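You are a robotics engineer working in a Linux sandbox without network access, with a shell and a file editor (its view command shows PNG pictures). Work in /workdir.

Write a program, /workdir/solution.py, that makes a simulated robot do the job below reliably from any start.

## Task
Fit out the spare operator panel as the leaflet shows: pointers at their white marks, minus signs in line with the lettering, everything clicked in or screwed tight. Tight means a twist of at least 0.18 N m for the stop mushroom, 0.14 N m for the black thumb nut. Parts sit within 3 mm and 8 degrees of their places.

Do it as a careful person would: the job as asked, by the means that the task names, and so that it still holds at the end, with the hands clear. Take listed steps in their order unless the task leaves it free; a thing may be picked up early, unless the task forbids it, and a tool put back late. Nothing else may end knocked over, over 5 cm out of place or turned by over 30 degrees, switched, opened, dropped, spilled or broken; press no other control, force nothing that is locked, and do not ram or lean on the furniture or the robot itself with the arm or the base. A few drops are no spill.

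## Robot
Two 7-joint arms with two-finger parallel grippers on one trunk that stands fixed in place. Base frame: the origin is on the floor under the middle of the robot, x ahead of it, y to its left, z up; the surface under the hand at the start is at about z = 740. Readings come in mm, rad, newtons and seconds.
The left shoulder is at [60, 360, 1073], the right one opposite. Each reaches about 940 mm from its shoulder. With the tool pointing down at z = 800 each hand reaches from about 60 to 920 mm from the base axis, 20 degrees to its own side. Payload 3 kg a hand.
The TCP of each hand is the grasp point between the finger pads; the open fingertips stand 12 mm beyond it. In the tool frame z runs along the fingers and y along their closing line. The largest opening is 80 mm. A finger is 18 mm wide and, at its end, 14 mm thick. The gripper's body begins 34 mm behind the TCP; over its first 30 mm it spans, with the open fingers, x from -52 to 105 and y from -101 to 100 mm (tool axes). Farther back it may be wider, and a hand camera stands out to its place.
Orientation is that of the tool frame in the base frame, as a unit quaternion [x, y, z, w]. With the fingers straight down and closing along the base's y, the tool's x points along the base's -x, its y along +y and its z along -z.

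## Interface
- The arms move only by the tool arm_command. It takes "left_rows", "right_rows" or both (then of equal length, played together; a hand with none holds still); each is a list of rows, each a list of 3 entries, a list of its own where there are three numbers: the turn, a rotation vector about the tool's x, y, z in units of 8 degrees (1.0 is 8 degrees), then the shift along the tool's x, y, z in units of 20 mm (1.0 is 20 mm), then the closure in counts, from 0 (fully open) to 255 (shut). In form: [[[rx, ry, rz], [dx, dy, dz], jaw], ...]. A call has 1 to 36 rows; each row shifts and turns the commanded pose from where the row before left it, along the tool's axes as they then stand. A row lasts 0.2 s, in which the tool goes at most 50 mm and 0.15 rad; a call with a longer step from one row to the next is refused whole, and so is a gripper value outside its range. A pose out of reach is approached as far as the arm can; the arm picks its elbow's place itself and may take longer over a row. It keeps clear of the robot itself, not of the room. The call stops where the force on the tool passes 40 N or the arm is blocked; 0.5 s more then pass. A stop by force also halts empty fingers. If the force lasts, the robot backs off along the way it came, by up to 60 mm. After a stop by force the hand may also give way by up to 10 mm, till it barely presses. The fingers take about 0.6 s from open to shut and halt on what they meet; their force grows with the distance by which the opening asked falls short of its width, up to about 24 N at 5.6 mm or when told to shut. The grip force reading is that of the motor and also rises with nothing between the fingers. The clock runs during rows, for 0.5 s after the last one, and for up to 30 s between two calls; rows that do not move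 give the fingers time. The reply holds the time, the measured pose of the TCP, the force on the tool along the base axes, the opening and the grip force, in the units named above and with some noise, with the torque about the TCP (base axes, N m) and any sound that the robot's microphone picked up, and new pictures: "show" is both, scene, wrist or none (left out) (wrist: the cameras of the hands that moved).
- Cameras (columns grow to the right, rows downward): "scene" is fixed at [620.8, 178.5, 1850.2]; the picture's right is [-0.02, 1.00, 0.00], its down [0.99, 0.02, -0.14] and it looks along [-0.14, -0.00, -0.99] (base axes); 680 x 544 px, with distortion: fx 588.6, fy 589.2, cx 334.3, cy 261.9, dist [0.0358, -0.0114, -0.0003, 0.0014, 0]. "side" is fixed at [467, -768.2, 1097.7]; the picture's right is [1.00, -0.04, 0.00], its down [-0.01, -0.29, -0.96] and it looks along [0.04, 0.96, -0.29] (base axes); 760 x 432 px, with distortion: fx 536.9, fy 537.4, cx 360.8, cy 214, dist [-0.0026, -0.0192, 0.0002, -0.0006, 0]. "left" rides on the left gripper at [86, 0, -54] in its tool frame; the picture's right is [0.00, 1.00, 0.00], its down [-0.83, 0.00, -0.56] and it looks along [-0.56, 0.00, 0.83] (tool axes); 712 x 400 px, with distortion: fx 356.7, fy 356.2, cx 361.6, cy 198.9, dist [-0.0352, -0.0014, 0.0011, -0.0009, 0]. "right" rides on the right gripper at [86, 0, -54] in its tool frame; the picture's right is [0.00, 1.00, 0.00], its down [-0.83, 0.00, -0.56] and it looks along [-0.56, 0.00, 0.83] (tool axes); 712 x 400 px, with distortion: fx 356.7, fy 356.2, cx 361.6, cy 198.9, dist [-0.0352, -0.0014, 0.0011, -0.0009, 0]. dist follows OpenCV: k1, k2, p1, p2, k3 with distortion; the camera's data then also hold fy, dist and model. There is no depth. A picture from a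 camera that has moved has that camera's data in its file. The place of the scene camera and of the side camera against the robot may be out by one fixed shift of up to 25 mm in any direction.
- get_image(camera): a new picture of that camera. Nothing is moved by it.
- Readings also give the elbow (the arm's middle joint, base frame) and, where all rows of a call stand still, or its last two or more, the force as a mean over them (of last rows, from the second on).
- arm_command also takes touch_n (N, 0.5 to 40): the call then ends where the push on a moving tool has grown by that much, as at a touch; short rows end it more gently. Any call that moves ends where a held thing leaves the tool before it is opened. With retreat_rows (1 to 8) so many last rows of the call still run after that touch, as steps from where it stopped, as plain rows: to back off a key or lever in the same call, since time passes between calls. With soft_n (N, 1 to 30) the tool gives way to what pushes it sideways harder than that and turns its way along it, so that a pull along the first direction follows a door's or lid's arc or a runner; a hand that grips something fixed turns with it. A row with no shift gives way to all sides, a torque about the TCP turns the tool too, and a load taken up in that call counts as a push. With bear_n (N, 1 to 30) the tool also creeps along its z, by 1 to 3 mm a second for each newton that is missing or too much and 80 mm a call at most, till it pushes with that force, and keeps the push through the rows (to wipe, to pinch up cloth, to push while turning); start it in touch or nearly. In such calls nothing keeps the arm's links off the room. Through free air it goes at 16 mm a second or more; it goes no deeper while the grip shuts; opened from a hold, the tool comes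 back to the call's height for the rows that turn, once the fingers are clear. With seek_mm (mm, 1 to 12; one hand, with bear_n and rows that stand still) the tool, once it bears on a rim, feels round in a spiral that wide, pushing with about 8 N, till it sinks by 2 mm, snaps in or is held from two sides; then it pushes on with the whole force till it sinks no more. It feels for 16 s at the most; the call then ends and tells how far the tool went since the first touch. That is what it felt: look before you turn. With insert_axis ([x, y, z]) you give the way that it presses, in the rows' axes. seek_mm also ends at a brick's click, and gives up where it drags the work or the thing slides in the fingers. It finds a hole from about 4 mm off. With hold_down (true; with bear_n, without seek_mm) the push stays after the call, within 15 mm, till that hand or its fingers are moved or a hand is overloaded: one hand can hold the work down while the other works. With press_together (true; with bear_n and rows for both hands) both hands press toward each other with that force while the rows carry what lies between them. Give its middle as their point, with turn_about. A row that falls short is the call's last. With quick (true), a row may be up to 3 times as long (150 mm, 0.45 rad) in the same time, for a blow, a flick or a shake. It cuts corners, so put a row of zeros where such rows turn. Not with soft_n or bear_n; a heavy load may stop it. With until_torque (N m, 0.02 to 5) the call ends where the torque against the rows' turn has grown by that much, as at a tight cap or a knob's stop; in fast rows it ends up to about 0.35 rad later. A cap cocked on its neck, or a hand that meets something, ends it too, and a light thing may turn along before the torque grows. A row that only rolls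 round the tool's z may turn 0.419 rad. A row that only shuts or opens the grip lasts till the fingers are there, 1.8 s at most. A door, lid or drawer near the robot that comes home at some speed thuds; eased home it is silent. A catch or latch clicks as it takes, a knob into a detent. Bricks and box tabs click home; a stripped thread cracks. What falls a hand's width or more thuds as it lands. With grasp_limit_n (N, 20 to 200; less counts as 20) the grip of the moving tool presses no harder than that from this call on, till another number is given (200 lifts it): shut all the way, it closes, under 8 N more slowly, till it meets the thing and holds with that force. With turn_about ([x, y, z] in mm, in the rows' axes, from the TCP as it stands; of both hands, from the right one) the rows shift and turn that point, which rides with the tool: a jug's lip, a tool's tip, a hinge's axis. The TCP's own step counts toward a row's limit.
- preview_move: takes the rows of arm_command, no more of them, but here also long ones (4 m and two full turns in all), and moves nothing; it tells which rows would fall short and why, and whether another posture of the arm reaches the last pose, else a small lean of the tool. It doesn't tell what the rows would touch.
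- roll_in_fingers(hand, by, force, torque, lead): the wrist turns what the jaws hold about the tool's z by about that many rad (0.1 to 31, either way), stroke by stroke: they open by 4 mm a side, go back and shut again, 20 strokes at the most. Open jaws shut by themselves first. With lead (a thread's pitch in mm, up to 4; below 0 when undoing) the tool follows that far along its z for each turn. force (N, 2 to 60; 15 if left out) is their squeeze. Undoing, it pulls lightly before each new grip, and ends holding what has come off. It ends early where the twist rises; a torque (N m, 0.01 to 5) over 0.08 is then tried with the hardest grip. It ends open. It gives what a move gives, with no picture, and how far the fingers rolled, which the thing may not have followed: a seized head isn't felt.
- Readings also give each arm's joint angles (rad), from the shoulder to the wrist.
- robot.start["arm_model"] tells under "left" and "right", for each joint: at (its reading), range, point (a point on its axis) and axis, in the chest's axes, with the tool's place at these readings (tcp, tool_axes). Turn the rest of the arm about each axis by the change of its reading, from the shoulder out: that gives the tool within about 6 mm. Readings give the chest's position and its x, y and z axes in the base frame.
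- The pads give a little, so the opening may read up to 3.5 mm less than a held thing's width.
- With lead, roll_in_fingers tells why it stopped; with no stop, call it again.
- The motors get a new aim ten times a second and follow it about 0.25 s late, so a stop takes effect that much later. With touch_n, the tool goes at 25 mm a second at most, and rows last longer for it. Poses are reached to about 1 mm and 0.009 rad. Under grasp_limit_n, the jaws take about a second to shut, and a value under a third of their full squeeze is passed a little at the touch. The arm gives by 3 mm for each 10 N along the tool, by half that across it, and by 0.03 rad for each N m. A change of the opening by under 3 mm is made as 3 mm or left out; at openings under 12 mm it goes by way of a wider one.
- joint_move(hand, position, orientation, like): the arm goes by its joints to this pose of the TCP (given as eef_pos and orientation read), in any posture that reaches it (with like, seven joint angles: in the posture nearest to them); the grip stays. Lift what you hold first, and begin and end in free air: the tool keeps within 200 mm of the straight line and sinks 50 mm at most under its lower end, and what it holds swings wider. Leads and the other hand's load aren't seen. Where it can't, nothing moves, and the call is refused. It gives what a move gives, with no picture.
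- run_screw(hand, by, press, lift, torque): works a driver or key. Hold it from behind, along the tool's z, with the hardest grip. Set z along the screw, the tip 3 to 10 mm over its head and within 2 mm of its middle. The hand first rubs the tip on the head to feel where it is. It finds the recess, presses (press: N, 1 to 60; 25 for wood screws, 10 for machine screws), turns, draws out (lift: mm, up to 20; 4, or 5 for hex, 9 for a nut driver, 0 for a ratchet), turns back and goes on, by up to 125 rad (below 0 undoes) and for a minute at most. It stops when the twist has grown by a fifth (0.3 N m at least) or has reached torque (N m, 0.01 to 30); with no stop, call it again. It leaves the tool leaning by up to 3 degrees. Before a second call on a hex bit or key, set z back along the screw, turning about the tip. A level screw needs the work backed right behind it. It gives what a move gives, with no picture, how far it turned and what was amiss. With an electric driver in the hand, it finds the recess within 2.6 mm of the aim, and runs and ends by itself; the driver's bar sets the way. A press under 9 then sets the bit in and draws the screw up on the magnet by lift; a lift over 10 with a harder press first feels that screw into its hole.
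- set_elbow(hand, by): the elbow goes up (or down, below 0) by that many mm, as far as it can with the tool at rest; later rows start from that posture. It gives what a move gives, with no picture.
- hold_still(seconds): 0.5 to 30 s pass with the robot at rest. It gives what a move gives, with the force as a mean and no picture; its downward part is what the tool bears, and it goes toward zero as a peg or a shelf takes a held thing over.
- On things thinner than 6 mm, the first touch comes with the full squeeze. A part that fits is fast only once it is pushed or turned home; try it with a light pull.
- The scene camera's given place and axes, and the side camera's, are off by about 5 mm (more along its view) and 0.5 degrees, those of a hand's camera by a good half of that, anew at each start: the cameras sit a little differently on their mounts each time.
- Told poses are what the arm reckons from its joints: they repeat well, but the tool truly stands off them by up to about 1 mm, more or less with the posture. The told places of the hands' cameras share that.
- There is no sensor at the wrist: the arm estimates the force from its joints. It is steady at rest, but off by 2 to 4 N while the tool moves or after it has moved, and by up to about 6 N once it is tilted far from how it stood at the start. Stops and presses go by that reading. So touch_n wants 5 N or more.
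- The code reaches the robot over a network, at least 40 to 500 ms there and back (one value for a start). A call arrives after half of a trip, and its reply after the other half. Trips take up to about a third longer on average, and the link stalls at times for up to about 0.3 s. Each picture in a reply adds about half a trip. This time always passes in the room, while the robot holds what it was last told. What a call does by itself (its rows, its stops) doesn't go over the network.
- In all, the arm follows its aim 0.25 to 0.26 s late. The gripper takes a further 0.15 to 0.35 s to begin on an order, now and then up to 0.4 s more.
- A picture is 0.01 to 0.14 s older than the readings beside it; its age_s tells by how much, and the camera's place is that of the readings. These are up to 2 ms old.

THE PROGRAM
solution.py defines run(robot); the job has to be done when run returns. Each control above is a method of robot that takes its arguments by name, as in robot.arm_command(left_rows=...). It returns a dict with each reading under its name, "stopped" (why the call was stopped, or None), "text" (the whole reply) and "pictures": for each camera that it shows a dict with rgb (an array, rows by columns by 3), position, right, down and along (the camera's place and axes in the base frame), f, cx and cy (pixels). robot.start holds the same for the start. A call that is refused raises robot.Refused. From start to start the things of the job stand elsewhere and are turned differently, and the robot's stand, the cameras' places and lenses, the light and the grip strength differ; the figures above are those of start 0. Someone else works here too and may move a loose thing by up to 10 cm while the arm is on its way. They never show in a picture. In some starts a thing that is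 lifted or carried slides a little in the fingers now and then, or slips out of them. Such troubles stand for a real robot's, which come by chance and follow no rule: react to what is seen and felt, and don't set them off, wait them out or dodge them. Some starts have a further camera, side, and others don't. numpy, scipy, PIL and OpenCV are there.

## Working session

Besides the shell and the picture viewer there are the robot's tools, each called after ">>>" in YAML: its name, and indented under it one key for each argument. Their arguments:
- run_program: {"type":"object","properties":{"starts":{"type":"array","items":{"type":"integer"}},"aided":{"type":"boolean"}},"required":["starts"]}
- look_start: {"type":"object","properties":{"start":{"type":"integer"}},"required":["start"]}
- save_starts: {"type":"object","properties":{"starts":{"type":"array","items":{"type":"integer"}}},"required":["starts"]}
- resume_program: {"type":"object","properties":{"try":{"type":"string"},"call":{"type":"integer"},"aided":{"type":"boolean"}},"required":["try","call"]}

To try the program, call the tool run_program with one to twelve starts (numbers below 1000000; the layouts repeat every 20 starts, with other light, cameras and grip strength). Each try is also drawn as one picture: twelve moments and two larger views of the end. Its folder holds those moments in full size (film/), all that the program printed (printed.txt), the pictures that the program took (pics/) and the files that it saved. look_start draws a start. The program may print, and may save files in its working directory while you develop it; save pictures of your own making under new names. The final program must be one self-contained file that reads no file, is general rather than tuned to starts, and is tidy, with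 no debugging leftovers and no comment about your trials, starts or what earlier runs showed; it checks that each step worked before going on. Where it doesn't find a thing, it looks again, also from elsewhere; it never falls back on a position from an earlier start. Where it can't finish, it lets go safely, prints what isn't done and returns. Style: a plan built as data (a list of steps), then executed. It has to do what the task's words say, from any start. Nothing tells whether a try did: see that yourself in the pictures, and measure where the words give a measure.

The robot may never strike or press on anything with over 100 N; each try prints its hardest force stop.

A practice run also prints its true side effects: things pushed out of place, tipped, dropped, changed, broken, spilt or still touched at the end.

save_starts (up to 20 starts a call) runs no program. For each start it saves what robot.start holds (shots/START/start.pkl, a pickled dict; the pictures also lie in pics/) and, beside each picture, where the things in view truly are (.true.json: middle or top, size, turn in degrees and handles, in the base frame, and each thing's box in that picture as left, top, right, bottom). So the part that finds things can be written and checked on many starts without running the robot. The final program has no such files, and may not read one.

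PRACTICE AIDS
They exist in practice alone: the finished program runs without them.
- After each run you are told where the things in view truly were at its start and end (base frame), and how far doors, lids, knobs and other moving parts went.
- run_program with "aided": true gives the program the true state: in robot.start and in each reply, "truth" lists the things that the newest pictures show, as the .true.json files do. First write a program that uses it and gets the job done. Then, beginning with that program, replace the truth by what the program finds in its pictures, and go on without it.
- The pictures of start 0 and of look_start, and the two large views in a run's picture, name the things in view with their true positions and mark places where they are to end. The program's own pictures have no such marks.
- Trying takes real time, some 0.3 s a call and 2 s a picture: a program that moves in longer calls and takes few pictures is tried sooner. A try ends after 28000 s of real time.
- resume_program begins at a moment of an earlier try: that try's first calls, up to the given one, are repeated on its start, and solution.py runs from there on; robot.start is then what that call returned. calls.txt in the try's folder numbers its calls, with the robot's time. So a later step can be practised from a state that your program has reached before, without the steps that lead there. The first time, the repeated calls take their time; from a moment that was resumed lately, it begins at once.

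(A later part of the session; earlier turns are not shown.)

View /workdir/runs/045_start316/film.png

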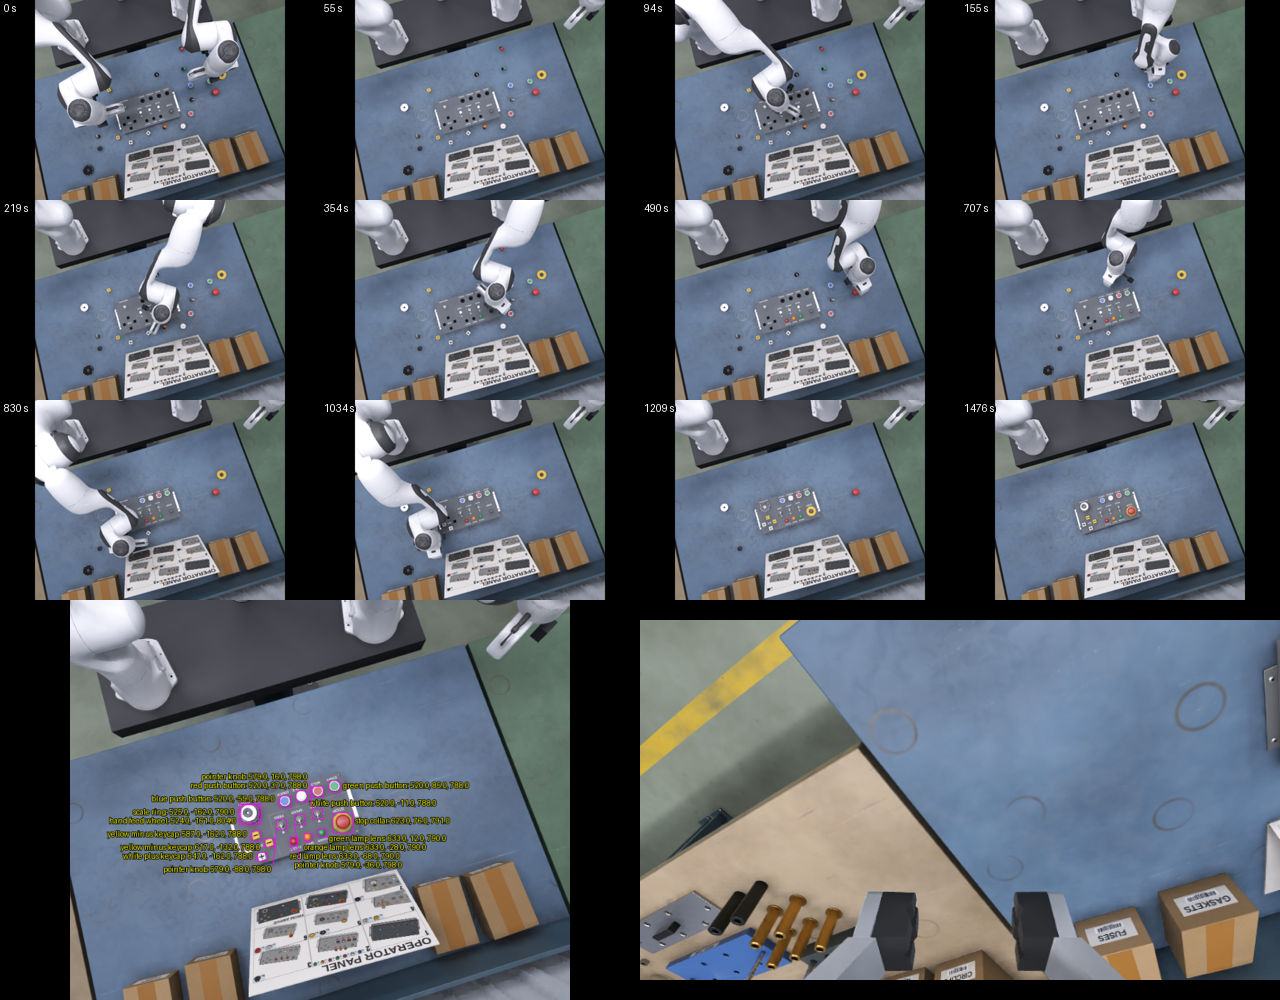

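```bash
cd /workdir; python3 dev/mont.py /tmp/n316.png 2 1.0 runs/045_start316/pics/793_right.png runs/045_start316/pics/797_right.png runs/045_start316/pics/809_right.png $(ls runs/045_start314/pics/*_right.png | sort -V | tail -9 | head -1); cat dev/src/15_data.py; cat dev/src/12_dev.py; cat dev/build.sh; ls dev
```

```text
# ---------------------------------------------------------------- the panel and its parts

ROUGH_PANEL = np.array([625.0, 0.0, 786.0])  # where to look first, in the base frame
TABLE = -46.0
PANEL_HALF = np.array([90.0, 165.0])
FEET_HALF = np.array([62.0, 183.0])
# Holes in the panel's top: x, y, radius or half side, square.
HOLES = ([(-55, y, 11.75, False) for y in (135, 87, 39, -9)] + [(58, y, 8.7, False) for y in (62, 22, -18)]
         + [(x, y, 7.8, True) for x, y in ((72, -112), (42, -142), (42, -82), (12, -112))])
# What stands on it: x, y, radius, height.
POSTS = [(48, 126, 11.5, 20), (-50, -112, 8, 10), (-50, -112, 4, 37)] + [(4, y, 7, 14) for y in (66, 14, -38)]
BARE_SPOTS = np.array([(-3, 143), (-9, -146)])  # at its ends, where a tipped hand has room below it
POINTER = 1.6  # half the width of the bar on a knob


def ring(r, z, corner=None, n=32):
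    a = (np.arange(n) + 0.5) * 2 * np.pi / n
    c = np.c_[np.cos(a), np.sin(a)]
    xy = c * r if corner is None else np.sign(c) * (r - corner) + c * corner
    return np.c_[xy, np.full(n, z)]


def layer(colour, *profile, corner=None):
    """A convex slice of a part from (radius, height) pairs; with a corner radius it is square."""
    return colour, np.vstack([ring(r, z, corner) for r, z in profile])


def bar(colour, xs, ys, z):
    return colour, np.array([[x, y, z] for x in xs for y in ys], float)


@dataclass(eq=False)
class Kind:
    """A kind of part, in its own frame: z up from its underside as it is fitted, x along its pointer or dash."""
    colour: str         # the colour that most of it shows
    shape: list         # convex pieces, from the bottom up
    width: float        # across the place where it is gripped
    grip: float         # the TCP's height on it when it is gripped upright
    waist: float        # the height on it at which it is gripped when it lies on its side
    period: int = 0     # it looks the same every so many degrees; 0 if it is round
    square: bool = False
    tilts: tuple = (0, 90, 180)  # at which it can rest, the usual one first
    lean: float = 12    # if it is let go this far from such a tilt, it falls back to it
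    skirt: float = -99  # the height up to which it is wider than where it is gripped

    @cached_property
    def side(self):
        """The tilt at which it lies on its side."""
        return min(self.tilts, key=lambda tilt: abs(tilt - 90))

    @cached_property
    def points(self):
        return np.vstack([points for _, points in self.shape])

    @cached_property
    def height(self):
        return self.points[:, 2].max()

    @cached_property
    def radius(self):
        return np.hypot(*self.points[:, :2].T).max()


def button(colour):
    return Kind(colour, [layer("black", (9.3, 0), (10.5, 1.2), (10.5, 12)), layer("steel", (14.9, 12), (14.9, 13.5)),
                         layer(colour, (14.7, 13.5), (14.7, 22.2)), layer("steel", (14.9, 22.2), (14.9, 22.8)),
                         layer("white", (14.9, 22.8)), layer(colour, (11.2, 22.9), (11.2, 26.5))],
                29.6, 25.5, 17.5, tilts=(0, 69, 90, 180))


def lens(colour):
    return Kind(colour, [layer("black", (6.4, 0), (7.4, 1), (7.4, 11)),
                         layer(colour, (11, 11), (10.6, 23), (7.5, 26.3), (3, 28))], 22, 25, 18, tilts=(94, 0, 180))


def keycap(colour, plus):
    long, thin = (-6.7, 6.7), (-1.55, 1.55)
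    signs = [bar("dark mark", long, thin, 19.7)] + [bar("dark mark", thin, long, 19.7)] * plus
    body = [layer("black", (6.6, 0), (6.6, 8.1), corner=0.8), layer(colour, (9.8, 8.1), (9.8, 19.6), corner=1.2)]
    return Kind(colour, body + signs, 20, 22, 15, period=90 if plus else 180, square=True, tilts=(0, 68, 90, 180))


def disc(colour, radius, height, bore):
    return Kind(colour, [layer(colour, (radius, 0), (radius, height)), layer("hole", (bore, height + 0.1))],
                2 * radius + 0.5, 13.3, height / 2, tilts=(0,))


KINDS = {
    **{f"{colour} button": button(colour) for colour in ("green", "red", "white", "blue")},
    **{f"{colour} lens": lens(colour) for colour in ("green", "orange", "red")},
    "knob": Kind("black", [layer("hole", (3, -0.05)), layer("black", (14, 0), (14, 2.5)), layer("black", (10, 2.5), (9.4, 18.4)),
                           bar("light mark", (0, 9.4), (-POINTER, POINTER), 19)],
                 20, 18, 15, period=360, tilts=(0, 105, 180), lean=25, skirt=2.5),
    "plus keycap": keycap("white", True),
    "minus keycap": keycap("yellow", False),
    "stop collar": disc("yellow", 26.8, 9.4, 11.6),
    "scale ring": disc("black", 28.4, 9.2, 9.2),
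    "hand wheel": Kind("white", [layer("steel", (22.4, 0), (22, 16.2)), layer("white", (22, 16.3)),
                                 layer("hole", (5.1, 16.4))], 45.5, 15, 8, tilts=(0, 90)),
    "stop mushroom": Kind("red", [layer("hole", (11.2, -0.05)), layer("red", (15.4, 0), (15.4, 13)),
                                  layer("red", (15.4, 13), (19.8, 15.5), (19.8, 23.6), (16.5, 27.2), (6.8, 28.5))],
                          39.6, 27, 20, tilts=(0, 74, 180), lean=25),
    "thumb nut": Kind("black", [layer("hole", (4.2, -0.05)), layer("black", (8.5, 0), (8.5, 4.2)),
                                layer("black", (12.3, 4.2), (12.3, 15)), layer("hole", (4.2, 15.1))], 25.5, 16.5, 9.5),
}

# How each colour looks once the panel's grey is taken for white balance: the middle and the spread of
# its brightness against the ground (log), its red less green and its blue less green.
COLOURS = {
    "black": ((-1.0, 0.0, 0.01), (0.6, 0.05, 0.045)),
    "white": ((0.5, 0.025, -0.01), (0.28, 0.04, 0.05)),
    "red": ((-0.1, 0.5, -0.03), (0.35, 0.13, 0.05)),
    "orange": ((0.1, 0.35, -0.28), (0.3, 0.06, 0.07)),
    "yellow": ((0.25, 0.18, -0.47), (0.3, 0.05, 0.09)),
    "green": ((-0.05, -0.36, -0.27), (0.3, 0.13, 0.09)),
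    "blue": ((0.05, -0.15, 0.29), (0.25, 0.07, 0.07)),
}
GROUND_SPREAD = (0.08, 0.03, 0.025)


@dataclass(eq=False)
class Step:
    name: str
    xy: tuple
    mouth: float       # the height of the part's underside where it first meets its hole or post,
    rest: float        # where it has gone in as far as it goes freely,
    seat: float        # and where it is home
    means: str         # "click", "lay" or "screw"
    effort: float = 0  # the push (N) or the twist (N m) to use
    yaw: float = 0
    lead: float = 0    # of its thread

    @cached_property
    def home(self):
        return Part(self.name, np.array([*self.xy, self.seat], float), yawed(self.yaw))

    @property
    def loosely(self):
        """The part in its place, but not pushed or screwed home."""
        return replace(self.home, p=np.array([*self.xy, self.rest], float))


# The leaflet's steps in its order: lenses and buttons, knobs, keycaps, ring and collar, wheel and mushroom, nut.
PLAN = [
    Step("green lens", (58, 62), 0, -8.3, -10.3, "click", 21),
    Step("orange lens", (58, 22), 0, -8.3, -10.3, "click", 21),
    Step("red lens", (58, -18), 0, -8.3, -10.3, "click", 21),
    Step("green button", (-55, 135), 0, -9.5, -11.5, "click", 18),
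    Step("red button", (-55, 87), 0, -9.5, -11.5, "click", 18),
    Step("white button", (-55, 39), 0, -9.5, -11.5, "click", 18),
    Step("blue button", (-55, -9), 0, -9.5, -11.5, "click", 18),
    Step("knob", (4, 66), 14, 4.4, 2.4, "click", 22),
    Step("knob", (4, 14), 14, 4.4, 2.4, "click", 22),
    Step("knob", (4, -38), 14, 4.4, 2.4, "click", 22),
    Step("plus keycap", (72, -112), 0, -6.2, -8.2, "click", 18),
    Step("plus keycap", (42, -142), 0, -6.2, -8.2, "click", 18),
    Step("minus keycap", (42, -82), 0, -6.2, -8.2, "click", 18, yaw=90),
    Step("minus keycap", (12, -112), 0, -6.2, -8.2, "click", 18, yaw=90),
    Step("scale ring", (-50, -112), 37, 0, 0, "lay"),
    Step("stop collar", (48, 126), 20, 0, 0, "lay"),
    Step("hand wheel", (-50, -112), 37, 9.6, 9.6, "lay"),
    Step("stop mushroom", (48, 126), 18.2, 14.6, 10.1, "screw", 0.24, lead=1.5),
    Step("thumb nut", (-50, -112), 37, 33.4, 25.9, "screw", 0.17, lead=1.25),
]

np.set_printoptions(suppress=True, linewidth=200, precision=1)  # dev
def note(*a): print(*a, file=open('log.txt', 'a'), flush=True)  # dev
def against_truth(arm, part, axes=np.eye(3)):  # dev
    names = {'hand feed wheel': 'hand wheel', 'pointer knob': 'knob', 'white plus keycap': 'plus keycap', 'yellow minus keycap': 'minus keycap'}  # dev
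    things = [t for t in getattr(arm, 'truth', None) or [] if names.get(t['name'], t['name'].replace('lamp ', '').replace('push ', '')) == part.name]  # dev
    if not things: return ''  # dev
    o = arm.calibration.origin; o = np.r_[(o[:2] + [5, 0]).round(-1) - [5, 0], 786]  # dev
    t = min(things, key=lambda t: np.linalg.norm(np.array(t['centre']) - o - part.middle))  # dev
    yaw = heading(part.R[:, 2]) - 90 if part.tilt > 30 else heading(part.R[:, 0]) - 90 * (part.name == 'knob')  # dev
    return '| true-est %s dyaw %.1f %s' % ((np.array(t['centre']) - o - part.middle) @ axes, wrapped(t['yaw'] - yaw, part.kind.period or 360),  'tilt %d' % t['tilt'])  # dev
KEPT = []  # dev
def keep(tag, arm, view, part):  # dev
    import pickle  # dev
    c = arm.calibration  # dev
    KEPT.append((tag, arm.side, list(view.picture["position"]), view.opening, (c.mount, c.origin, c.yaw, c.grey), part.name, part.p.copy(), part.R.copy(), getattr(arm, 'truth', None), arm.reply["time"]))  # dev
    pickle.dump(KEPT, open('kept.pkl', 'wb'))  # dev
#!/bin/bash
# build.sh [extra]: lib.py = all parts; solution.py = lib + extra. build.sh final: without the dev lines
cd /workdir/dev; cat src/*.py > lib.py
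if [ "$1" = final ]; then grep -v '# dev$' lib.py > ../solution.py; else cat lib.py $1 > ../solution.py; fi
__pycache__
a.py
base.py
build.sh
cal0.npy
cal0.py
crop.py
drops.py
dv.py
exp.py
final_a.py
fitshape.py
geo.py
inv0.pkl
inv1.pkl
inv10.pkl
inv11.pkl
inv12.pkl
inv13.pkl
inv14.pkl
inv15.pkl
inv16.pkl
inv17.pkl
inv18.pkl
inv19.pkl
inv2.pkl
inv3.pkl
inv4.pkl
inv5.pkl
inv6.pkl
inv7.pkl
inv8.pkl
inv9.pkl
lib.py
mont.py
p1.py
panel0.py
panels.npy
src
stats.py
sub.py
t_a.py
t_att.py
t_cal.py
t_col.py
t_find.py
t_ik.py
t_knob.py
t_knob2.py
t_knob3.py
t_none.py
t_plan.py
t_tip.py
vis.py
x_block.py
x_data.py
x_drift.py
x_drop.py
x_few.py
x_keys.py
x_sab.py
x_tight.py
```

View /tmp/n316.png

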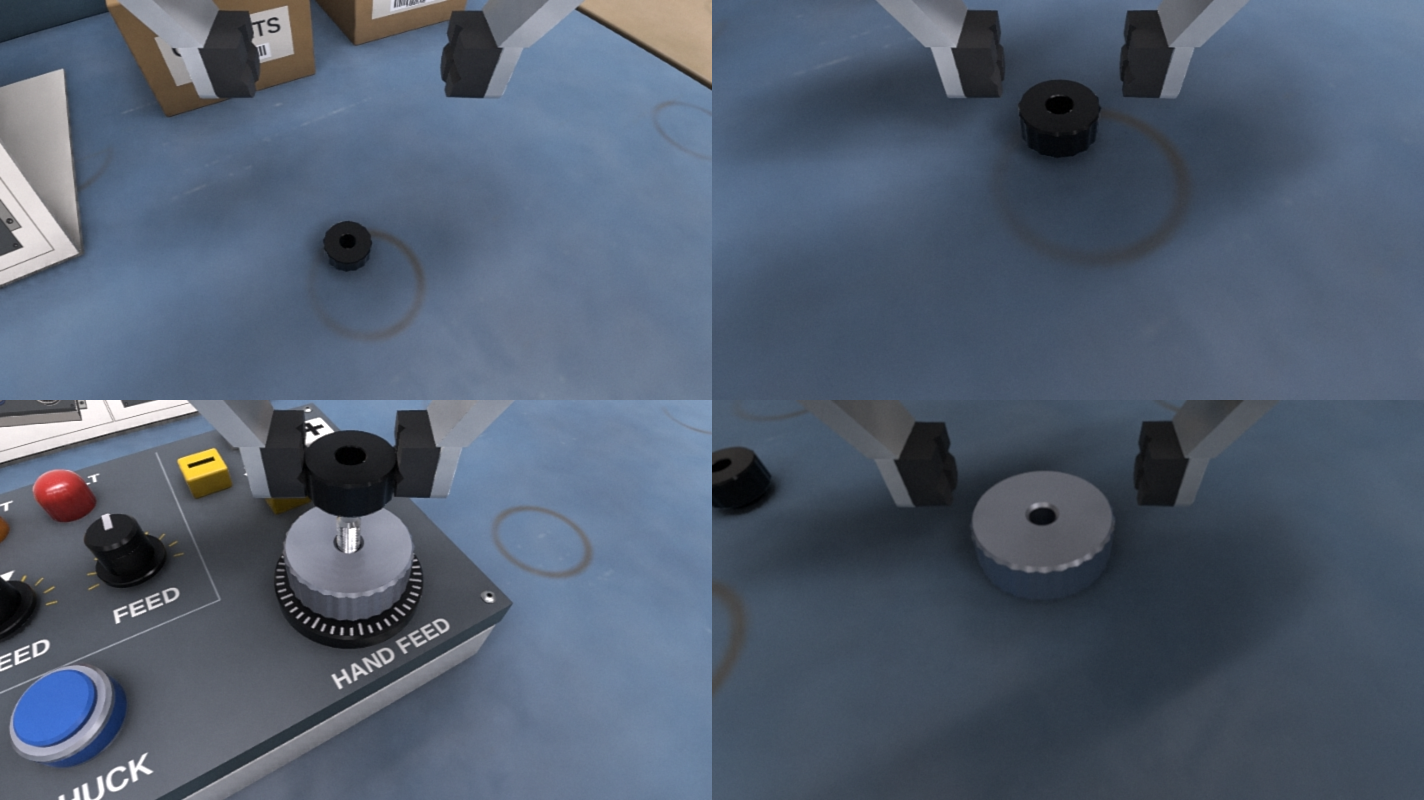

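```bash
cd /workdir; cat > solution.py <<'E'
import numpy as np
from scipy.spatial.transform import Rotation
def show(tag, r):
    print(tag, [l[:260] for l in r["text"].splitlines() if not l.startswith(("left_", "chest", "right_elbow", "right_joint"))])
def run(robot):
    r = robot.start
    show("start", r)
    R = Rotation.from_quat(r["right_orientation"]).as_matrix()
    still = [[[0,0,0],[0,0,0],0+255]]
    robot.get_image(camera="right")
    for k in range(2):
        r = robot.arm_command(right_rows=still*3, bear_n=10, seek_mm=4, insert_axis=(-R[2]).tolist())
        show("seek", r)
        robot.get_image(camera="right")
    r = robot.arm_command(right_rows=still*3); show("still", r)
    r = robot.arm_command(right_rows=[[[0,0,0],[0,0,-0.05],255]]*8+still*2, touch_n=8); show("lift", r)
    robot.get_image(camera="right")
E
```

```text
(no output)
```

>>> resume_program:
  try: "045_start316"
  call: 751

```text
start 316: the program ran to its end; ended at 1388 s after 8 calls; force stops 1, the hardest at 50 N; side effects: none; picture: runs/046_start316/film.png
truly, at the start (base frame, mm): stop collar middle [504.0, 426.0, 745.0], turned 63.0 degrees; scale ring middle [795.0, -456.0, 744.0], turned -147.0 degrees; hand feed wheel middle [454.0, -389.0, 748.0], turned -101.0 degrees; green lamp lens middle [404.0, 227.0, 751.0], turned 0.0 degrees; orange lamp lens middle [694.0, 18.0, 751.0], turned 59.0 degrees; red lamp lens middle [284.0, 252.0, 751.0], turned -57.0 degrees; green push button middle [522.0, 344.0, 753.0], turned 97.0 degrees; red push button middle [667.0, 181.0, 753.0], turned 125.0 degrees; white push button middle [720.0, 117.0, 753.0], turned 24.0 degrees; blue push button middle [512.0, 230.0, 753.0], turned -76.0 degrees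; pointer knob middle [593.0, 215.0, 749.0], turned -25.0 degrees; pointer knob middle [389.0, 63.0, 749.0], turned -82.0 degrees; pointer knob middle [634.0, -360.0, 749.0], turned 89.0 degrees; white plus keycap middle [720.0, -189.0, 750.0], turned 79.0 degrees; yellow minus keycap middle [674.0, -249.0, 750.0], turned -5.0 degrees; yellow minus keycap middle [399.0, -228.0, 750.0], turned -172.0 degrees
truly, at the end (base frame, mm): stop collar middle [504.0, 426.0, 745.0], turned 63.0 degrees; scale ring middle [795.0, -456.0, 744.0], turned -147.0 degrees; hand feed wheel middle [454.0, -389.0, 748.0], turned -101.0 degrees; green lamp lens middle [633.0, 12.0, 790.0], turned 100.0 degrees; orange lamp lens middle [633.0, -28.0, 791.0], turned 132.0 degrees; red lamp lens middle [631.0, -63.0, 795.0], turned 125.0 degrees; green push button middle [520.0, 85.0, 788.0], turned 95.0 degrees; red push button middle [667.0, 181.0, 753.0], turned 125.0 degrees; white push button middle [720.0, 117.0, 753.0], turned 24.0 degrees; blue push button middle [511.0, 232.0, 753.0], turned -78.0 degrees; pointer knob middle [593.0, 215.0, 749.0], turned -25.0 degrees; pointer knob middle [335.0, 59.0, 749.0], turned -84.0 degrees; pointer knob middle [634.0, -360.0, 749.0], turned 89.0 degrees; white plus keycap middle [647.0, -162.0, 788.0], turned 90.0 degrees; yellow minus keycap middle [617.0, -132.0, 788.0], turned 90.0 degrees; yellow minus keycap middle [389.0, -178.0, 750.0], turned 69.0 degrees
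start ['time: 1356.7', 'right_eef_pos: [591.7, -143.6, 832.4]', 'right_orientation: [0.62, 0.784, -0.006, -0.011]', 'right_contact_force: [2.0, -0.5, 1.0]', 'right_torque: [0.1, 0.16, -0.15]', 'right_width: 0.0', 'right_finger_force: 28.7', "right joints allow a turn about the tool's z of: [0.698, -5.934]", 'stops so far: 1, the hardest at 50 N']
seek ['time: 1371.3', 'right_eef_pos: [581.0, -145.5, 798.5]', 'right_orientation: [0.642, 0.767, -0.002, -0.004]', 'right_contact_force: [4.9, -10.0, 9.2]', 'right_mean force: [0.99, -0.76, 6.44]', 'right_torque: [0.1, -0.07, -0.16]', 'right_width: 0.0', 'right_finger_force: 29.2', "right joints allow a turn about the tool's z of: [0.873, -6.109]", 'the right tool went since the first touch: [-10.6, -1.9, -0.1]', 'stops so far: 1, the hardest at 50 N']
seek ['time: 1384.5', 'right_eef_pos: [574.6, -153.3, 798.7]', 'right_orientation: [0.657, 0.754, 0.001, -0.006]', 'right_contact_force: [0.2, -4.1, 10.0]', 'right_mean force: [1.54, -0.63, 7.35]', 'right_torque: [0.09, 0.04, -0.13]', 'right_width: 0.0', 'right_finger_force: 28.6', "right joints allow a turn about the tool's z of: [0.873, -6.109]", 'the right tool went since the first touch: [-6.6, -8.0, 0.0]', 'stops so far: 1, the hardest at 50 N']
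still ['time: 1386.1', 'right_eef_pos: [574.6, -153.3, 798.7]', 'right_orientation: [0.657, 0.754, 0.001, -0.006]', 'right_contact_force: [0.1, -4.4, 10.3]', 'right_mean force: [0.1, -4.25, 10.25]', 'right_torque: [0.13, 0.05, -0.1]', 'right_width: 0.0', 'right_finger_force: 28.5', "right joints allow a turn about the tool's z of: [0.873, -6.109]", 'stops so far: 1, the hardest at 50 N']
lift ['time: 1387.3', 'right_eef_pos: [574.1, -153.6, 798.7]', 'right_orientation: [0.658, 0.753, 0.0, -0.005]', 'right_contact_force: [2.6, -1.0, 1.8]', 'right_torque: [0.06, 0.12, -0.02]', 'right_width: 0.0', 'right_finger_force: 28.6', "right joints allow a turn about the tool's z of: [0.873, -6.109]", 'stops so far: 1, the hardest at 50 N', "stopped in row 2 (right hand): the force on the tool changed by as much as was asked; the commanded pose now lies on the row's line, as far along as the tool got"]
```

```bash
cd /workdir; cp dev/final_a.py solution.py; cat dev/src/30_camera.py dev/src/35_panel.py; cat dev/x_few.py; cat dev/t_cal.py
```

```text
# ---------------------------------------------------------------- hand cameras

CAMERA_AT = np.array([86.0, 0.0, -54.0])
CAMERA_AXES = np.array([[0, 1, 0], [-0.8267, 0, -0.5626], [-0.5626, 0, 0.8267]])


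def looking_at(target, distance, yaw, pitch):
    """The tool pose that puts the target in the middle of the hand camera's picture."""
    R = tool_axes(yaw, pitch)
    return target - R @ (CAMERA_AXES[2] * distance + CAMERA_AT), R


@dataclass
class Calibration:
    mount: np.ndarray  # the camera's shift and turn against its told place on the hand
    origin: np.ndarray  # the panel's middle in the base frame, as this arm reckons it
    yaw: float = 0.0
    grey: np.ndarray = None  # the panel's colour to this camera

    def local(self, p, R):
        return (p - self.origin) @ yawed(self.yaw), yawed(-self.yaw) @ R

    def base(self, p, R):
        return self.origin + yawed(self.yaw) @ p, yawed(self.yaw) @ R


class View:
    """A hand camera's picture, placed in the panel's frame."""

    def __init__(self, picture, opening, calibration):
        self.picture, self.opening, self.grey = picture, opening, calibration.grey
        self.rgb = picture["rgb"]
        self.size = np.array(self.rgb.shape[1::-1])
        u, _, v = np.linalg.svd(np.array([picture[k] for k in ("right", "down", "along")], float))
        eye, axes = calibration.local(np.array(picture["position"], float), (u @ v).T)
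        self.tool_R = axes @ CAMERA_AXES
        self.tool_p = eye - self.tool_R @ CAMERA_AT
        self.eye = eye + self.tool_R @ calibration.mount[:3]
        self.axes = turn(calibration.mount[3:]) @ axes.T
        self.K = np.array([[picture["f"], 0, picture["cx"]], [0, picture["fy"], picture["cy"]], [0, 0, 1]])
        self.dist = np.array(picture["dist"], float)

    def scale(self, p):
        """Pixels to the mm at a point."""
        return self.K[0, 0] / max((p - self.eye) @ self.axes[2], 50)

    def project(self, points):
        q = (np.asarray(points, float) - self.eye) @ self.axes.T
        x, y = (np.clip(q[..., i] / np.maximum(q[..., 2], 1.0), -20, 20) for i in (0, 1))
        k1, k2, p1, p2, k3 = self.dist
        r2 = np.minimum(x * x + y * y, 2.0)
        gain = 1 + r2 * (k1 + r2 * (k2 + r2 * k3))
        x, y = x * gain + 2 * p1 * x * y + p2 * (r2 + 2 * x * x), y * gain + p1 * (r2 + 2 * y * y) + 2 * p2 * x * y
        return np.stack([self.K[0, 0] * x + self.K[0, 2], self.K[1, 1] * y + self.K[1, 2]], -1)

    def on_level(self, pixels, z):
        pixels = np.asarray(pixels, float)
        flat = cv2.undistortPoints(pixels.reshape(-1, 1, 2), self.K, self.dist).reshape(pixels.shape)
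        rays = flat @ self.axes[:2] + self.axes[2]
        return self.eye + rays * ((z - self.eye[2]) / np.minimum(rays[..., 2], -1e-3))[..., None]

    def sample(self, image, points):
        return cv2.remap(image, self.project(points).astype(np.float32), None, cv2.INTER_LINEAR)

    @cached_property
    def tones(self):
        """The picture with its dark tones spread out, for finding edges."""
        return cv2.GaussianBlur(np.sqrt(self.rgb.astype(np.float32) + 4), (0, 0), 0.7)

    def cover(self, solids, margin=0):
        """The pixels that these convex solids, each given by its corners, cover."""
        mask = np.zeros(self.rgb.shape[:2], np.uint8)
        for corners in solids:
            ahead = (corners - self.eye) @ self.axes[2] > 20
            if ahead.sum() > 2:
                cv2.fillConvexPoly(mask, cv2.convexHull(self.project(corners[ahead]).round().astype(np.int32)), 1)
        return cv2.dilate(mask, np.ones((2 * margin + 1,) * 2)) > 0

    @cached_property
    def hidden(self):
        """The pixels that the fingers cover."""
        y = self.opening / 2
        pad = [(y - 0.5, y + 15, -6.5), (y - 0.5, y + 15, 12.5)]
        shank = [(y + 8, y + 16, -6), (y + 15, y + 28, -22), (y + 15, y + 28, -36)]
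        return self.cover([np.array([[x, side * y, z] for *ys, z in piece for y in ys for x in (-10, 10)])
                           @ self.tool_R.T + self.tool_p for side in (1, -1) for piece in (pad, shank)], 2)

    def shows(self, points, margin=5):
        pixels = self.project(points).round().astype(int)
        inside = ((pixels >= margin) & (pixels < self.size - margin)).all(-1)
        pixels = np.clip(pixels, 0, self.size - 1)
        return inside & ~self.hidden[pixels[..., 1], pixels[..., 0]]


# ---------------------------------------------------------------- the panel

def hole_distance(u, v, hole):
    """How far a point of the panel's top lies outside the hole's edge."""
    du, dv, (size, square) = u - hole[0], v - hole[1], hole[2:]
    return (np.maximum(abs(du), abs(dv)) if square else np.hypot(du, dv)) - size


def find_panel(view):
    """Match the pattern of the panel's holes anywhere in the picture: score, middle, yaw."""
    step, span = 2, 300
    u, v = np.meshgrid(np.arange(-90, 90, step), np.arange(-170, 170, step), indexing="ij")
    pattern = np.zeros(u.shape, np.float32)
    for hole in HOLES:
        d = hole_distance(u, v, hole)
        inside, around = d < 0, (d > 1) & (d < 6)
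        pattern += (inside / inside.sum() - around / around.sum()) / len(HOLES)
    value = view.rgb.max(2)
    dark = np.clip((1 - value / (cv2.medianBlur(value, 61) + 4.0)) / 0.6, 0, 1).astype(np.float32)
    u, v = np.meshgrid(np.arange(-90 - span, 90 + span, step), np.arange(-170 - span, 170 + span, step), indexing="ij")
    middle, matches = view.on_level(view.size / 2, 0), []
    for yaw in range(-30, 31, 3):
        flat = view.sample(dark, np.stack([u, v, 0 * u], -1) @ yawed(yaw).T + middle)
        _, score, _, (j, i) = cv2.minMaxLoc(cv2.matchTemplate(flat, pattern, cv2.TM_CCORR))
        matches.append((score, middle + yawed(yaw) @ [i * step - span, j * step - span, 0], yaw))
    return max(matches, key=lambda match: match[0])


def hole_pixel(view, hole, middle, yaw, reach):
    """The pixel of a hole's middle, from where the top turns dark; None if its edge isn't clean."""
    u, v, size, square = hole
    if square:
        normals = np.repeat([[1, 0], [0, 1], [-1, 0], [0, -1]], 9, 0)
        rim = normals * size + normals[:, ::-1] * np.tile(np.linspace(-4, 4, 9), 4)[:, None]
    else:
        normals = ring(1, 0)[:, :2]
        rim = normals * size
    steps = np.arange(reach, -reach, -0.1)
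    grey, centre = view.rgb.mean(2).astype(np.float32), np.array([u, v], float)
    design = np.c_[normals, np.ones(len(normals))]
    for _ in range(3):
        points = (centre + rim[:, None] + normals[:, None] * steps[:, None]) @ yawed(yaw).T[:2] + middle
        if not view.shows(points).all():
            return None
        profiles = view.sample(grey, points)
        edges = steps[(profiles < 0.72 * np.median(profiles[:, :10])).argmax(1)]
        good = np.ones(len(edges), bool)
        for limit in (2.0, 1.0, 0.5, 0.5):
            solution = np.linalg.lstsq(design[good], edges[good], rcond=None)[0]
            good = abs(edges - design @ solution) < limit
        centre += solution[:2]
    if good.mean() < 0.85 or abs(solution[2]) > 0.8:
        return None
    return view.project(centre @ yawed(yaw).T[:2] + middle)


def calibrate(views, rough):
    """Fit the camera's mount and the panel's place on its level to the holes in the views: calibration and misfit."""
    def calibration(x):
        return Calibration(x[:6], rough.origin + [x[6], x[7], 0], rough.yaw + x[8])

    def placed(x):
        return [View(view.picture, view.opening, calibration(x)) for view in views]

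    def misfits(x, sightings):
        cameras = placed(x)
        errors = [cameras[k].on_level(pixel, 0)[:2] - hole[:2] for k, hole, pixel in sightings]
        return np.r_[np.ravel(errors), x[:3] * 0.1, x[3:6] * 0.5]

    x, guesses = np.zeros(9), [find_panel(view)[1:] for view in placed(np.zeros(9))]
    for reach in (6, 3.5):
        sightings = [(k, hole, hole_pixel(view, hole, *guesses[k], reach))
                     for k, view in enumerate(placed(x)) for hole in HOLES]
        sightings = [sighting for sighting in sightings if sighting[2] is not None]
        if len(sightings) < 4 * len(views):
            return rough, np.inf
        x = least_squares(misfits, x, args=(sightings,), loss="soft_l1", f_scale=0.3).x
        guesses = [(np.zeros(3), 0)] * len(views)
    top, result = np.mgrid[-80:81:4, -160:161:4, 0:1][..., 0].T, calibration(x)
    result.grey = np.median(np.vstack([view.sample(view.rgb, top)[view.shows(top)] for view in placed(x)]), 0)
    return result, np.median(abs(misfits(x, sightings)))

ALL = list(PLAN)
PLAN[:] = [PLAN[i] for i in (0, 1, 3, 7, 12)]
_observe = Job.observe
def observe(self, view, close=False):
    todo = self.todo; self.todo = self.todo + [s for s in ALL if s not in PLAN]
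    try: return _observe(self, view, close)
    finally: self.todo = todo
Job.observe = observe
from dv import *
from multiprocessing import Pool
cv2.setNumThreads(1)
def one(run):
    K=list(kept(run)); out={}
    fs=sorted(glob.glob('/workdir/runs/%s/pics/*.png'%run),key=lambda f:int(os.path.basename(f).split('_')[0])); fs=[f[:-4] for f in fs if not os.path.basename(f).startswith('000')]
    for side in ('left','right'):
        k0=next(k for k in K if side in k.f); F=[f for f in fs if f.endswith(side)]; F=F[1:7] if side=='left' else F[:6]
        rough=Calibration(np.zeros(6),np.r_[k0.c.origin[:2],786.2],k0.c.yaw)
        V=[View(loadpic(f),80,rough) for f in F]
        C={'old':(k0.c,0),'six':calibrate(V,rough),'five':calibrate(V[1:],rough)}
        for n,(c,m) in C.items():
            e=[]
            for k in K:
                if k.tag=='home' and side in k.f and k.part.name.split()[-1] in ('button','lens','knob'):
                    v=View(loadpic(k.f),k.w,c); s,sh=measured([v],k.part); e.append((s.p-k.part.p)[:2]@v.tool_R[:2,:2])
            out[side,n]=(m,c.mount,c.origin,np.array(e).reshape(-1,2))
    return run,out
if __name__=='__main__':
    R=Pool(2).map(one,runs('024')+['026_start215'],1)
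    for side in ('left','right'):
        for n in ('old','six','five'):
            E=np.vstack([o[side,n][3] for r,o in R]); M=np.array([o[side,n][0] for r,o in R]); Mo=np.array([o[side,n][1] for r,o in R])
            print(side,n,len(E),'mean',E.mean(0),'rms',np.sqrt((E**2).mean(0)),'misfit',M.mean().round(2),M.max().round(2),'mount',Mo.mean(0),Mo.std(0))
```

```bash
cd /workdir; cat dev/src/40_shapes.py; cat dev/stats.py; for d in runs/04[0-3]*; do [ -f $d/log.txt ] && awk -v d=$d '/^STEP/{s=$2" "$3} (s=="thumb nut"||s=="stop mushroom") && /^    (in|hold|seek) /{print d, s, $0}' $d/log.txt; done | grep "thumb nut" | cut -c1-190 | tail -70
```

```text
# ---------------------------------------------------------------- parts in pictures

def faces(view, part):
    """A part's convex pieces from far to near: colour, outline in space, outline in the picture."""
    p, R, shape = part.p, part.R, part.kind.shape
    level = (view.eye - p) @ R[:, 2]
    pieces = []
    for colour, points in sorted(shape, key=lambda piece: -max(piece[1][0, 2] - level, level - piece[1][-1, 2], 0)):
        points = points @ R.T + p
        if points[:, 2].max() > 0.6 or not over_panel(p) or p[2] < -20:  # else it is sunk in its hole
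            pixels = view.project(points)
            hull = cv2.convexHull(pixels.astype(np.float32), returnPoints=False)[:, 0]
            pieces.append((colour, points[hull], pixels[hull]))
    return pieces


def paint(pieces, values, margin, zoom=1):
    """Draw the pieces, each with its value: the drawing and the pixel of its top left corner."""
    pixels = np.vstack([piece[2] for piece in pieces])
    corner = np.floor(pixels.min(0)).astype(int) - margin
    size = np.minimum(np.ceil(pixels.max(0)).astype(int) - corner + margin + 1, 500)
    drawing = np.zeros(size[::-1] * zoom, np.uint8)
    for (_, _, outline), value in zip(pieces, values):
        fixed_point = np.round(((outline - corner + 0.5) * zoom - 0.5) * 16).astype(np.int32)
        cv2.fillConvexPoly(drawing, fixed_point, value, cv2.LINE_8, 4)
    return drawing, corner


def model_edges(view, part):
    """Points on the edges that a part would show: places, normals in the picture, weights."""
    pieces, zoom = faces(view, part), 3
    drawing, corner = paint(pieces, range(1, len(pieces) + 1), 4, zoom)
    colours = np.array(["ground"] + [piece[0] for piece in pieces])

    def piece_at(pixels):
        k = np.clip(np.round((pixels - corner + 0.5) * zoom - 0.5).astype(int), 0, np.array(drawing.shape[::-1]) - 1)
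        return drawing[k[:, 1], k[:, 0]]

    edges = []
    for number, (colour, points, pixels) in enumerate(pieces, 1):
        loop = np.c_[points, pixels][np.r_[:len(points), 0]]
        way = np.r_[0, np.cumsum(np.linalg.norm(np.diff(loop[:, 3:], axis=0), axis=1))] + 1e-9
        before, at, after = (np.stack([np.interp((np.arange(1, way[-1], 2.5) + d) % way[-1], way, a) for a in loop.T], -1)
                             for d in (-1, 0, 1))
        normals = (after - before)[:, [4, 3]] * [1, -1]
        normals /= np.linalg.norm(normals, axis=1, keepdims=True) + 1e-9
        inner, outer = piece_at(at[:, 3:] - 0.8 * normals), piece_at(at[:, 3:] + 0.8 * normals)
        shown = (inner == number) & (outer < number) & (colours[outer] != colour) & view.shows(at[:, :3])
        shown &= (at[:, 2] > -1) | ~over_panel(view.on_level(at[:, 3:], 0)) if len(at) else True
        edges.append(np.c_[at[:, :3], normals, np.where(outer == 0, 1.0, 0.6)][shown])
    edges = np.vstack(edges)
    return edges[:, :3], edges[:, 3:5], edges[:, 5]


def nearest_edges(view, pixels, normals, reach):
    """How far along each normal the picture's likeliest edge lies, and how strong it is."""
    t = np.arange(-reach - 1, reach + 1.01, 0.5)
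    lines = (pixels[:, None] + normals[:, None] * t[:, None]).astype(np.float32)
    aside = (normals[:, None, ::-1] * [1, -1]).astype(np.float32)
    tones = sum(cv2.remap(view.tones, lines + k * aside, None, cv2.INTER_LINEAR, borderMode=cv2.BORDER_REPLICATE)
                for k in (-1, 0, 1)) / 3
    slope = np.linalg.norm(tones[:, 2:] - tones[:, :-2], axis=2)
    left, here, right, t = slope[:, :-2], slope[:, 1:-1], slope[:, 2:], t[2:-2]
    merit = (here >= np.maximum(left, right)) * np.minimum(here, 1 + 0.3 * here) * np.exp(-(t / reach) ** 2)
    best = np.arange(len(merit)), merit.argmax(1)
    fine = 0.25 * (left - right)[best] / np.minimum((left - 2 * here + right)[best], -1e-6)
    return np.clip(t[best[1]] + fine, -reach, reach), np.where(merit[best] > 0, here[best], 0)


def fit_edges(views, part, leeway, reaches=(6, 4, 3, 2, 2, 1.5, 1.5)):
    """Move a part onto the edges in the views: the part as moved and the share of its edges found.

    Each row of leeway is a shift and a turn about the part's middle by which it may well be off.
    """
    leeway = np.array(leeway, float)
    centre, x = part.middle, np.zeros(len(leeway))
    for reach in reaches:
        slopes, misfits, found = [np.eye(len(x))], [-x], []
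        for view in views:
            points, normals, weights = model_edges(view, part)
            if len(points) < 10:
                continue
            pixels = view.project(points)
            offsets, strengths = nearest_edges(view, pixels, normals, reach)
            moved = points + 0.01 * (leeway[:, None, :3] + np.cross(np.radians(leeway[:, None, 3:]), points - part.middle))
            weights = weights * np.clip(strengths / 0.6, 0, 1) / (1 + (offsets / (0.35 * reach)) ** 2)
            slopes.append(((view.project(moved) - pixels) * normals).sum(2).T / 0.01 * weights[:, None])
            misfits.append(offsets * weights)
            found.extend((abs(offsets) < 1) & (strengths > 0.25))
        if not found:
            return part, 0.0
        step = np.linalg.lstsq(np.vstack(slopes), np.concatenate(misfits), rcond=None)[0]
        x, R = x + step, turn(step @ leeway[:, 3:]) @ part.R
        part = replace(part, p=centre + x @ leeway[:, :3] - R[:, 2] * part.kind.height / 2, R=R)
    return part, np.mean(found)


def pointer_heading(view, p):
    """Which way the bar on the top of an upright knob at p points; None if no bar shows."""
    xy = np.mgrid[-8:8:0.25, -8:8:0.25].reshape(2, -1).T
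    points = np.c_[xy, np.full(len(xy), KINDS["knob"].height)] + p
    shown = (np.hypot(*xy.T) < 8) & view.shows(points, 1)
    if shown.mean() < 0.6:
        return None
    xy, grey = xy[shown], view.sample(view.rgb.mean(2).astype(np.float32), points[None, shown])[0]

    def misfits(x):
        along, across = (xy @ yawed(x[0])[:2, :2] - x[1:]).T
        design = np.c_[expit(4 * (POINTER - abs(across))) * expit(4 * along), np.ones(len(xy)), xy]
        weights = np.linalg.lstsq(design, grey, rcond=None)[0]
        return design @ np.r_[max(weights[0], 0), weights[1:]] - grey

    start = min(([yaw, 0, 0] for yaw in range(0, 360, 10)), key=lambda x: np.linalg.norm(misfits(x)))
    fit = least_squares(misfits, start, x_scale=[10, 1, 1])
    return fit.x[0] if fit.fun.var() < 0.4 * grey.var() else None


def measured(views, part):
    """A resting part, shifted and turned on its level to fit close views, and the share of its edges found."""
    seen, share = fit_edges(views, part, [[8, 0, 0, 0, 0, 0], [0, 8, 0, 0, 0, 0], [0, 0, 0, 0, 0, 20]])
    if part.tilt < 1 and not part.kind.period:
        seen.R = part.R
    elif part.tilt < 1 and part.name == "knob" and (yaw := pointer_heading(views[0], seen.p)) is not None:
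        seen.R = yawed(yaw)
    return seen, share

import sys,re,glob,numpy as np,collections
np.set_printoptions(suppress=True,precision=1,linewidth=200)
D=collections.defaultdict(list)
for f in sorted(sum((glob.glob('/workdir/runs/%s_start*/log.txt'%p) for p in sys.argv[1:]),[])):
    name=None
    for l in open(f):
        if l.startswith('STEP'): name=l.split('(')[0].split()[-1]
        w=l.split()
        if not w: continue
        n=[float(x) for x in re.findall(r'-?\d+\.?\d*',l)]
        if w[0] in('in','seek','down','grip'): D[w[0],name].append(n[:3]+[n[5] if w[0]!='grip' else n[7]])
        if w[0] in('push','press'): D[w[0]+' '+w[-1],name].append(n[:3]+[n[5]])
        if w[0] in ('TROUBLE','STOPPED:','REFUSED','NO','not','no') or 'out of reach' in l: print(f.split('/')[-2],l.strip()[:170])
        if w[0]=='calibrated': D['cal',w[1]].append([n[4],n[5],n[2],n[3]])
for k in sorted(D):
    a=np.array(D[k]); print('%-22s n%3d'%(' '.join(k),len(a)),'dz',np.percentile(a[:,2],[0,10,50,90,100]),'xy',np.percentile(np.hypot(a[:,0],a[:,1]),[50,100]),'fz',np.percentile(a[:,3],[0,50,100]))
```

```bash
cd /workdir; cat dev/dv.py; for d in runs/0[23]?_*; do [ -f $d/log.txt ] && awk -v d=$d '/^STEP/{s=$2" "$3} (s=="thumb nut"||s=="stop mushroom") && /^    (in|hold|seek) /{print d, s, $0}' $d/log.txt; done > /tmp/screws.txt; grep "thumb nut" /tmp/screws.txt | cut -c6-170 | tail -80; ls runs | awk -F_ '{print $1}' | uniq -c | tail -25 | tr '\n' ' '
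```

```text
from lib import *
import pickle,time,glob,json,sys,os
from PIL import Image
np.set_printoptions(suppress=True,linewidth=200,precision=2)
def loadpic(path):
    path=path.replace('.png','')
    d=json.load(open(path+'.json')); d['rgb']=np.array(Image.open(path+'.png').convert('RGB')); return d
def grid(ims,cols,path='/tmp/m.png'):
    h=max(m.shape[0] for m in ims); w=max(m.shape[1] for m in ims)
    ims=[np.pad(m,((0,h-m.shape[0]),(0,w-m.shape[1]),(0,0))) for m in ims]
    while len(ims)%cols: ims.append(ims[0]*0)
    Image.fromarray(np.vstack([np.hstack(ims[i:i+cols]) for i in range(0,len(ims),cols)])).save(path)
NAME={'hand feed wheel':'hand wheel','pointer knob':'knob','white plus keycap':'plus keycap','yellow minus keycap':'minus keycap'}
def true_part(t,cal):
    n=NAME.get(t['name'],t['name'].replace('lamp ','').replace('push ',''))
    R=yawed(t['yaw']+(90 if n=='knob' else 0))
    if 'lens' in n: R=yawed(t['yaw']+90)@turn([0,94,0])
    p=np.array(t['centre'])-R[:,2]*t['size'][2]/2-((cal.origin+[5,0,0]).round(-1)-[5,0,0])*[1,1,0]-[0,0,786]
    return Part(n,p,R)
def datasets(only=None):
    for f in sorted(glob.glob('/workdir/runs/01[456]_start*/data.pkl'),key=lambda f:int(f.split('start')[1].split('/')[0])%20):
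        s=int(f.split('start')[1].split('/')[0])
        if s in (22,28) or (only and s%20 not in only): continue
        d=pickle.load(open(f,'rb')); d['start']=s; d['dir']=f[:-8]; d['C']={}
        for side in ('left','right'):
            c=Calibration(*d['cal'][side]); c.origin=c.origin-[5,0,0]; top=np.mgrid[-80:81:4,-160:161:4,0:1][...,0].T
            V=[View(loadpic(f),80,c) for f in sorted(glob.glob(d['dir']+'pics/*%s.png'%side))[2:6]]
            c.grey=np.median(np.vstack([v.sample(v.rgb,top)[v.shows(top)] for v in V]),0); d['C'][side]=c
        d['truth']=[true_part(t,c) for t in json.load(open('/workdir/shots/%d/pics/000_scene.true.json'%(s%20)))['things']]
        d['V']=[View(p,w,d['C'][side]) for side,p,w in d['views']]
        yield d
def crop(v,part,size=100,outline=True,text=''):
    c=v.project(part.middle); sc=size/(70*v.scale(part.middle))
    M=np.array([[sc,0,size/2-c[0]*sc],[0,sc,size/2-c[1]*sc]]); m=cv2.warpAffine(v.rgb,M,(size,size),flags=cv2.INTER_CUBIC)
    m=(255*(m/255.)**0.75).astype(np.uint8)
    if outline:
        P,_,_=model_edges(v,part)
        for q in v.project(P)@M[:,:2].T+M[:,2]: cv2.circle(m,(int(q[0]*16),int(q[1]*16)),6,(0,255,0),-1,cv2.LINE_AA,4)
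    for i,t in enumerate(text.split('\n')): cv2.putText(m,t,(1,9+10*i),0,0.33,(255,255,0),1)
    return m
def kept(run):
    """yield tag, view, part, truth, time for a run folder"""
    metas={}
    for f in glob.glob('/workdir/runs/%s/pics/*.json'%run):
        if 'true' in f: continue
        metas.setdefault(tuple(np.round(json.load(open(f))['position'],1)),[]).append(f[:-5])
    used={}
    for tag,side,pos,w,c,name,p,R,truth,t in pickle.load(open('/workdir/runs/%s/kept.pkl'%run,'rb')):
        k=tuple(np.round(pos,1)); fs=sorted(metas.get(k,[]))
        if not fs: continue
        i=used.get(k,0); used[k]=i+1; f=fs[min(i,len(fs)-1)]
        c=Calibration(*c)
        if int(run[:3])<23: c.origin=c.origin-[5,0,0]; p=p+[5,0,0]
        yield Kept(tag,f,w,c,Part(name,p,R),truth,t,run)
class Kept:
    def __init__(s,tag,f,w,c,part,truth,t,run): s.tag,s.f,s.w,s.c,s.part,s.truth,s.t,s.run=tag,f,w,c,part,truth,t,run
    @cached_property
    def view(s): return View(loadpic(s.f),s.w,s.c)
    @property
    def true(s):
        T=[true_part(t,s.c) for t in s.truth or []]; T=[t for t in T if t.name==s.part.name]
        return min(T,key=lambda t:np.linalg.norm(t.p-s.part.p),default=None)
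def runs(prefix): return sorted(os.path.basename(f) for f in glob.glob('/workdir/runs/%s_start*'%prefix) if os.path.exists(f+'/kept.pkl'))
def surveys(prefix):
    """run, survey views, true parts"""
    for run in runs(prefix):
        K=list(kept(run)); C={}
        for k in K: C.setdefault('left' if 'left' in k.f else 'right',k.c)
        fs=sorted(glob.glob('/workdir/runs/%s/pics/*.png'%run),key=lambda f:int(os.path.basename(f).split('_')[0])); fs=[f[:-4] for f in fs]
        i=fs.index(K[0].f); fs=fs[i-8:i]
        s=int(run.split('start')[1])
        truth=[true_part(t,C['left']) for t in json.load(open('/workdir/shots/%d/pics/000_scene.true.json'%(s%20)))['things']]
        yield run,[View(loadpic(f),80,C[f.split('_')[-1]]) for f in fs],truth
      1 021       6 022       6 023      12 024       6 026       1 027       1 028       6 029       1 030       1 031       1 032       1 033       1 034       1 035       1 036       6 037       1 038       1 039       1 040      10 041       6 042       6 043      10 044      10 045       1 046 
```

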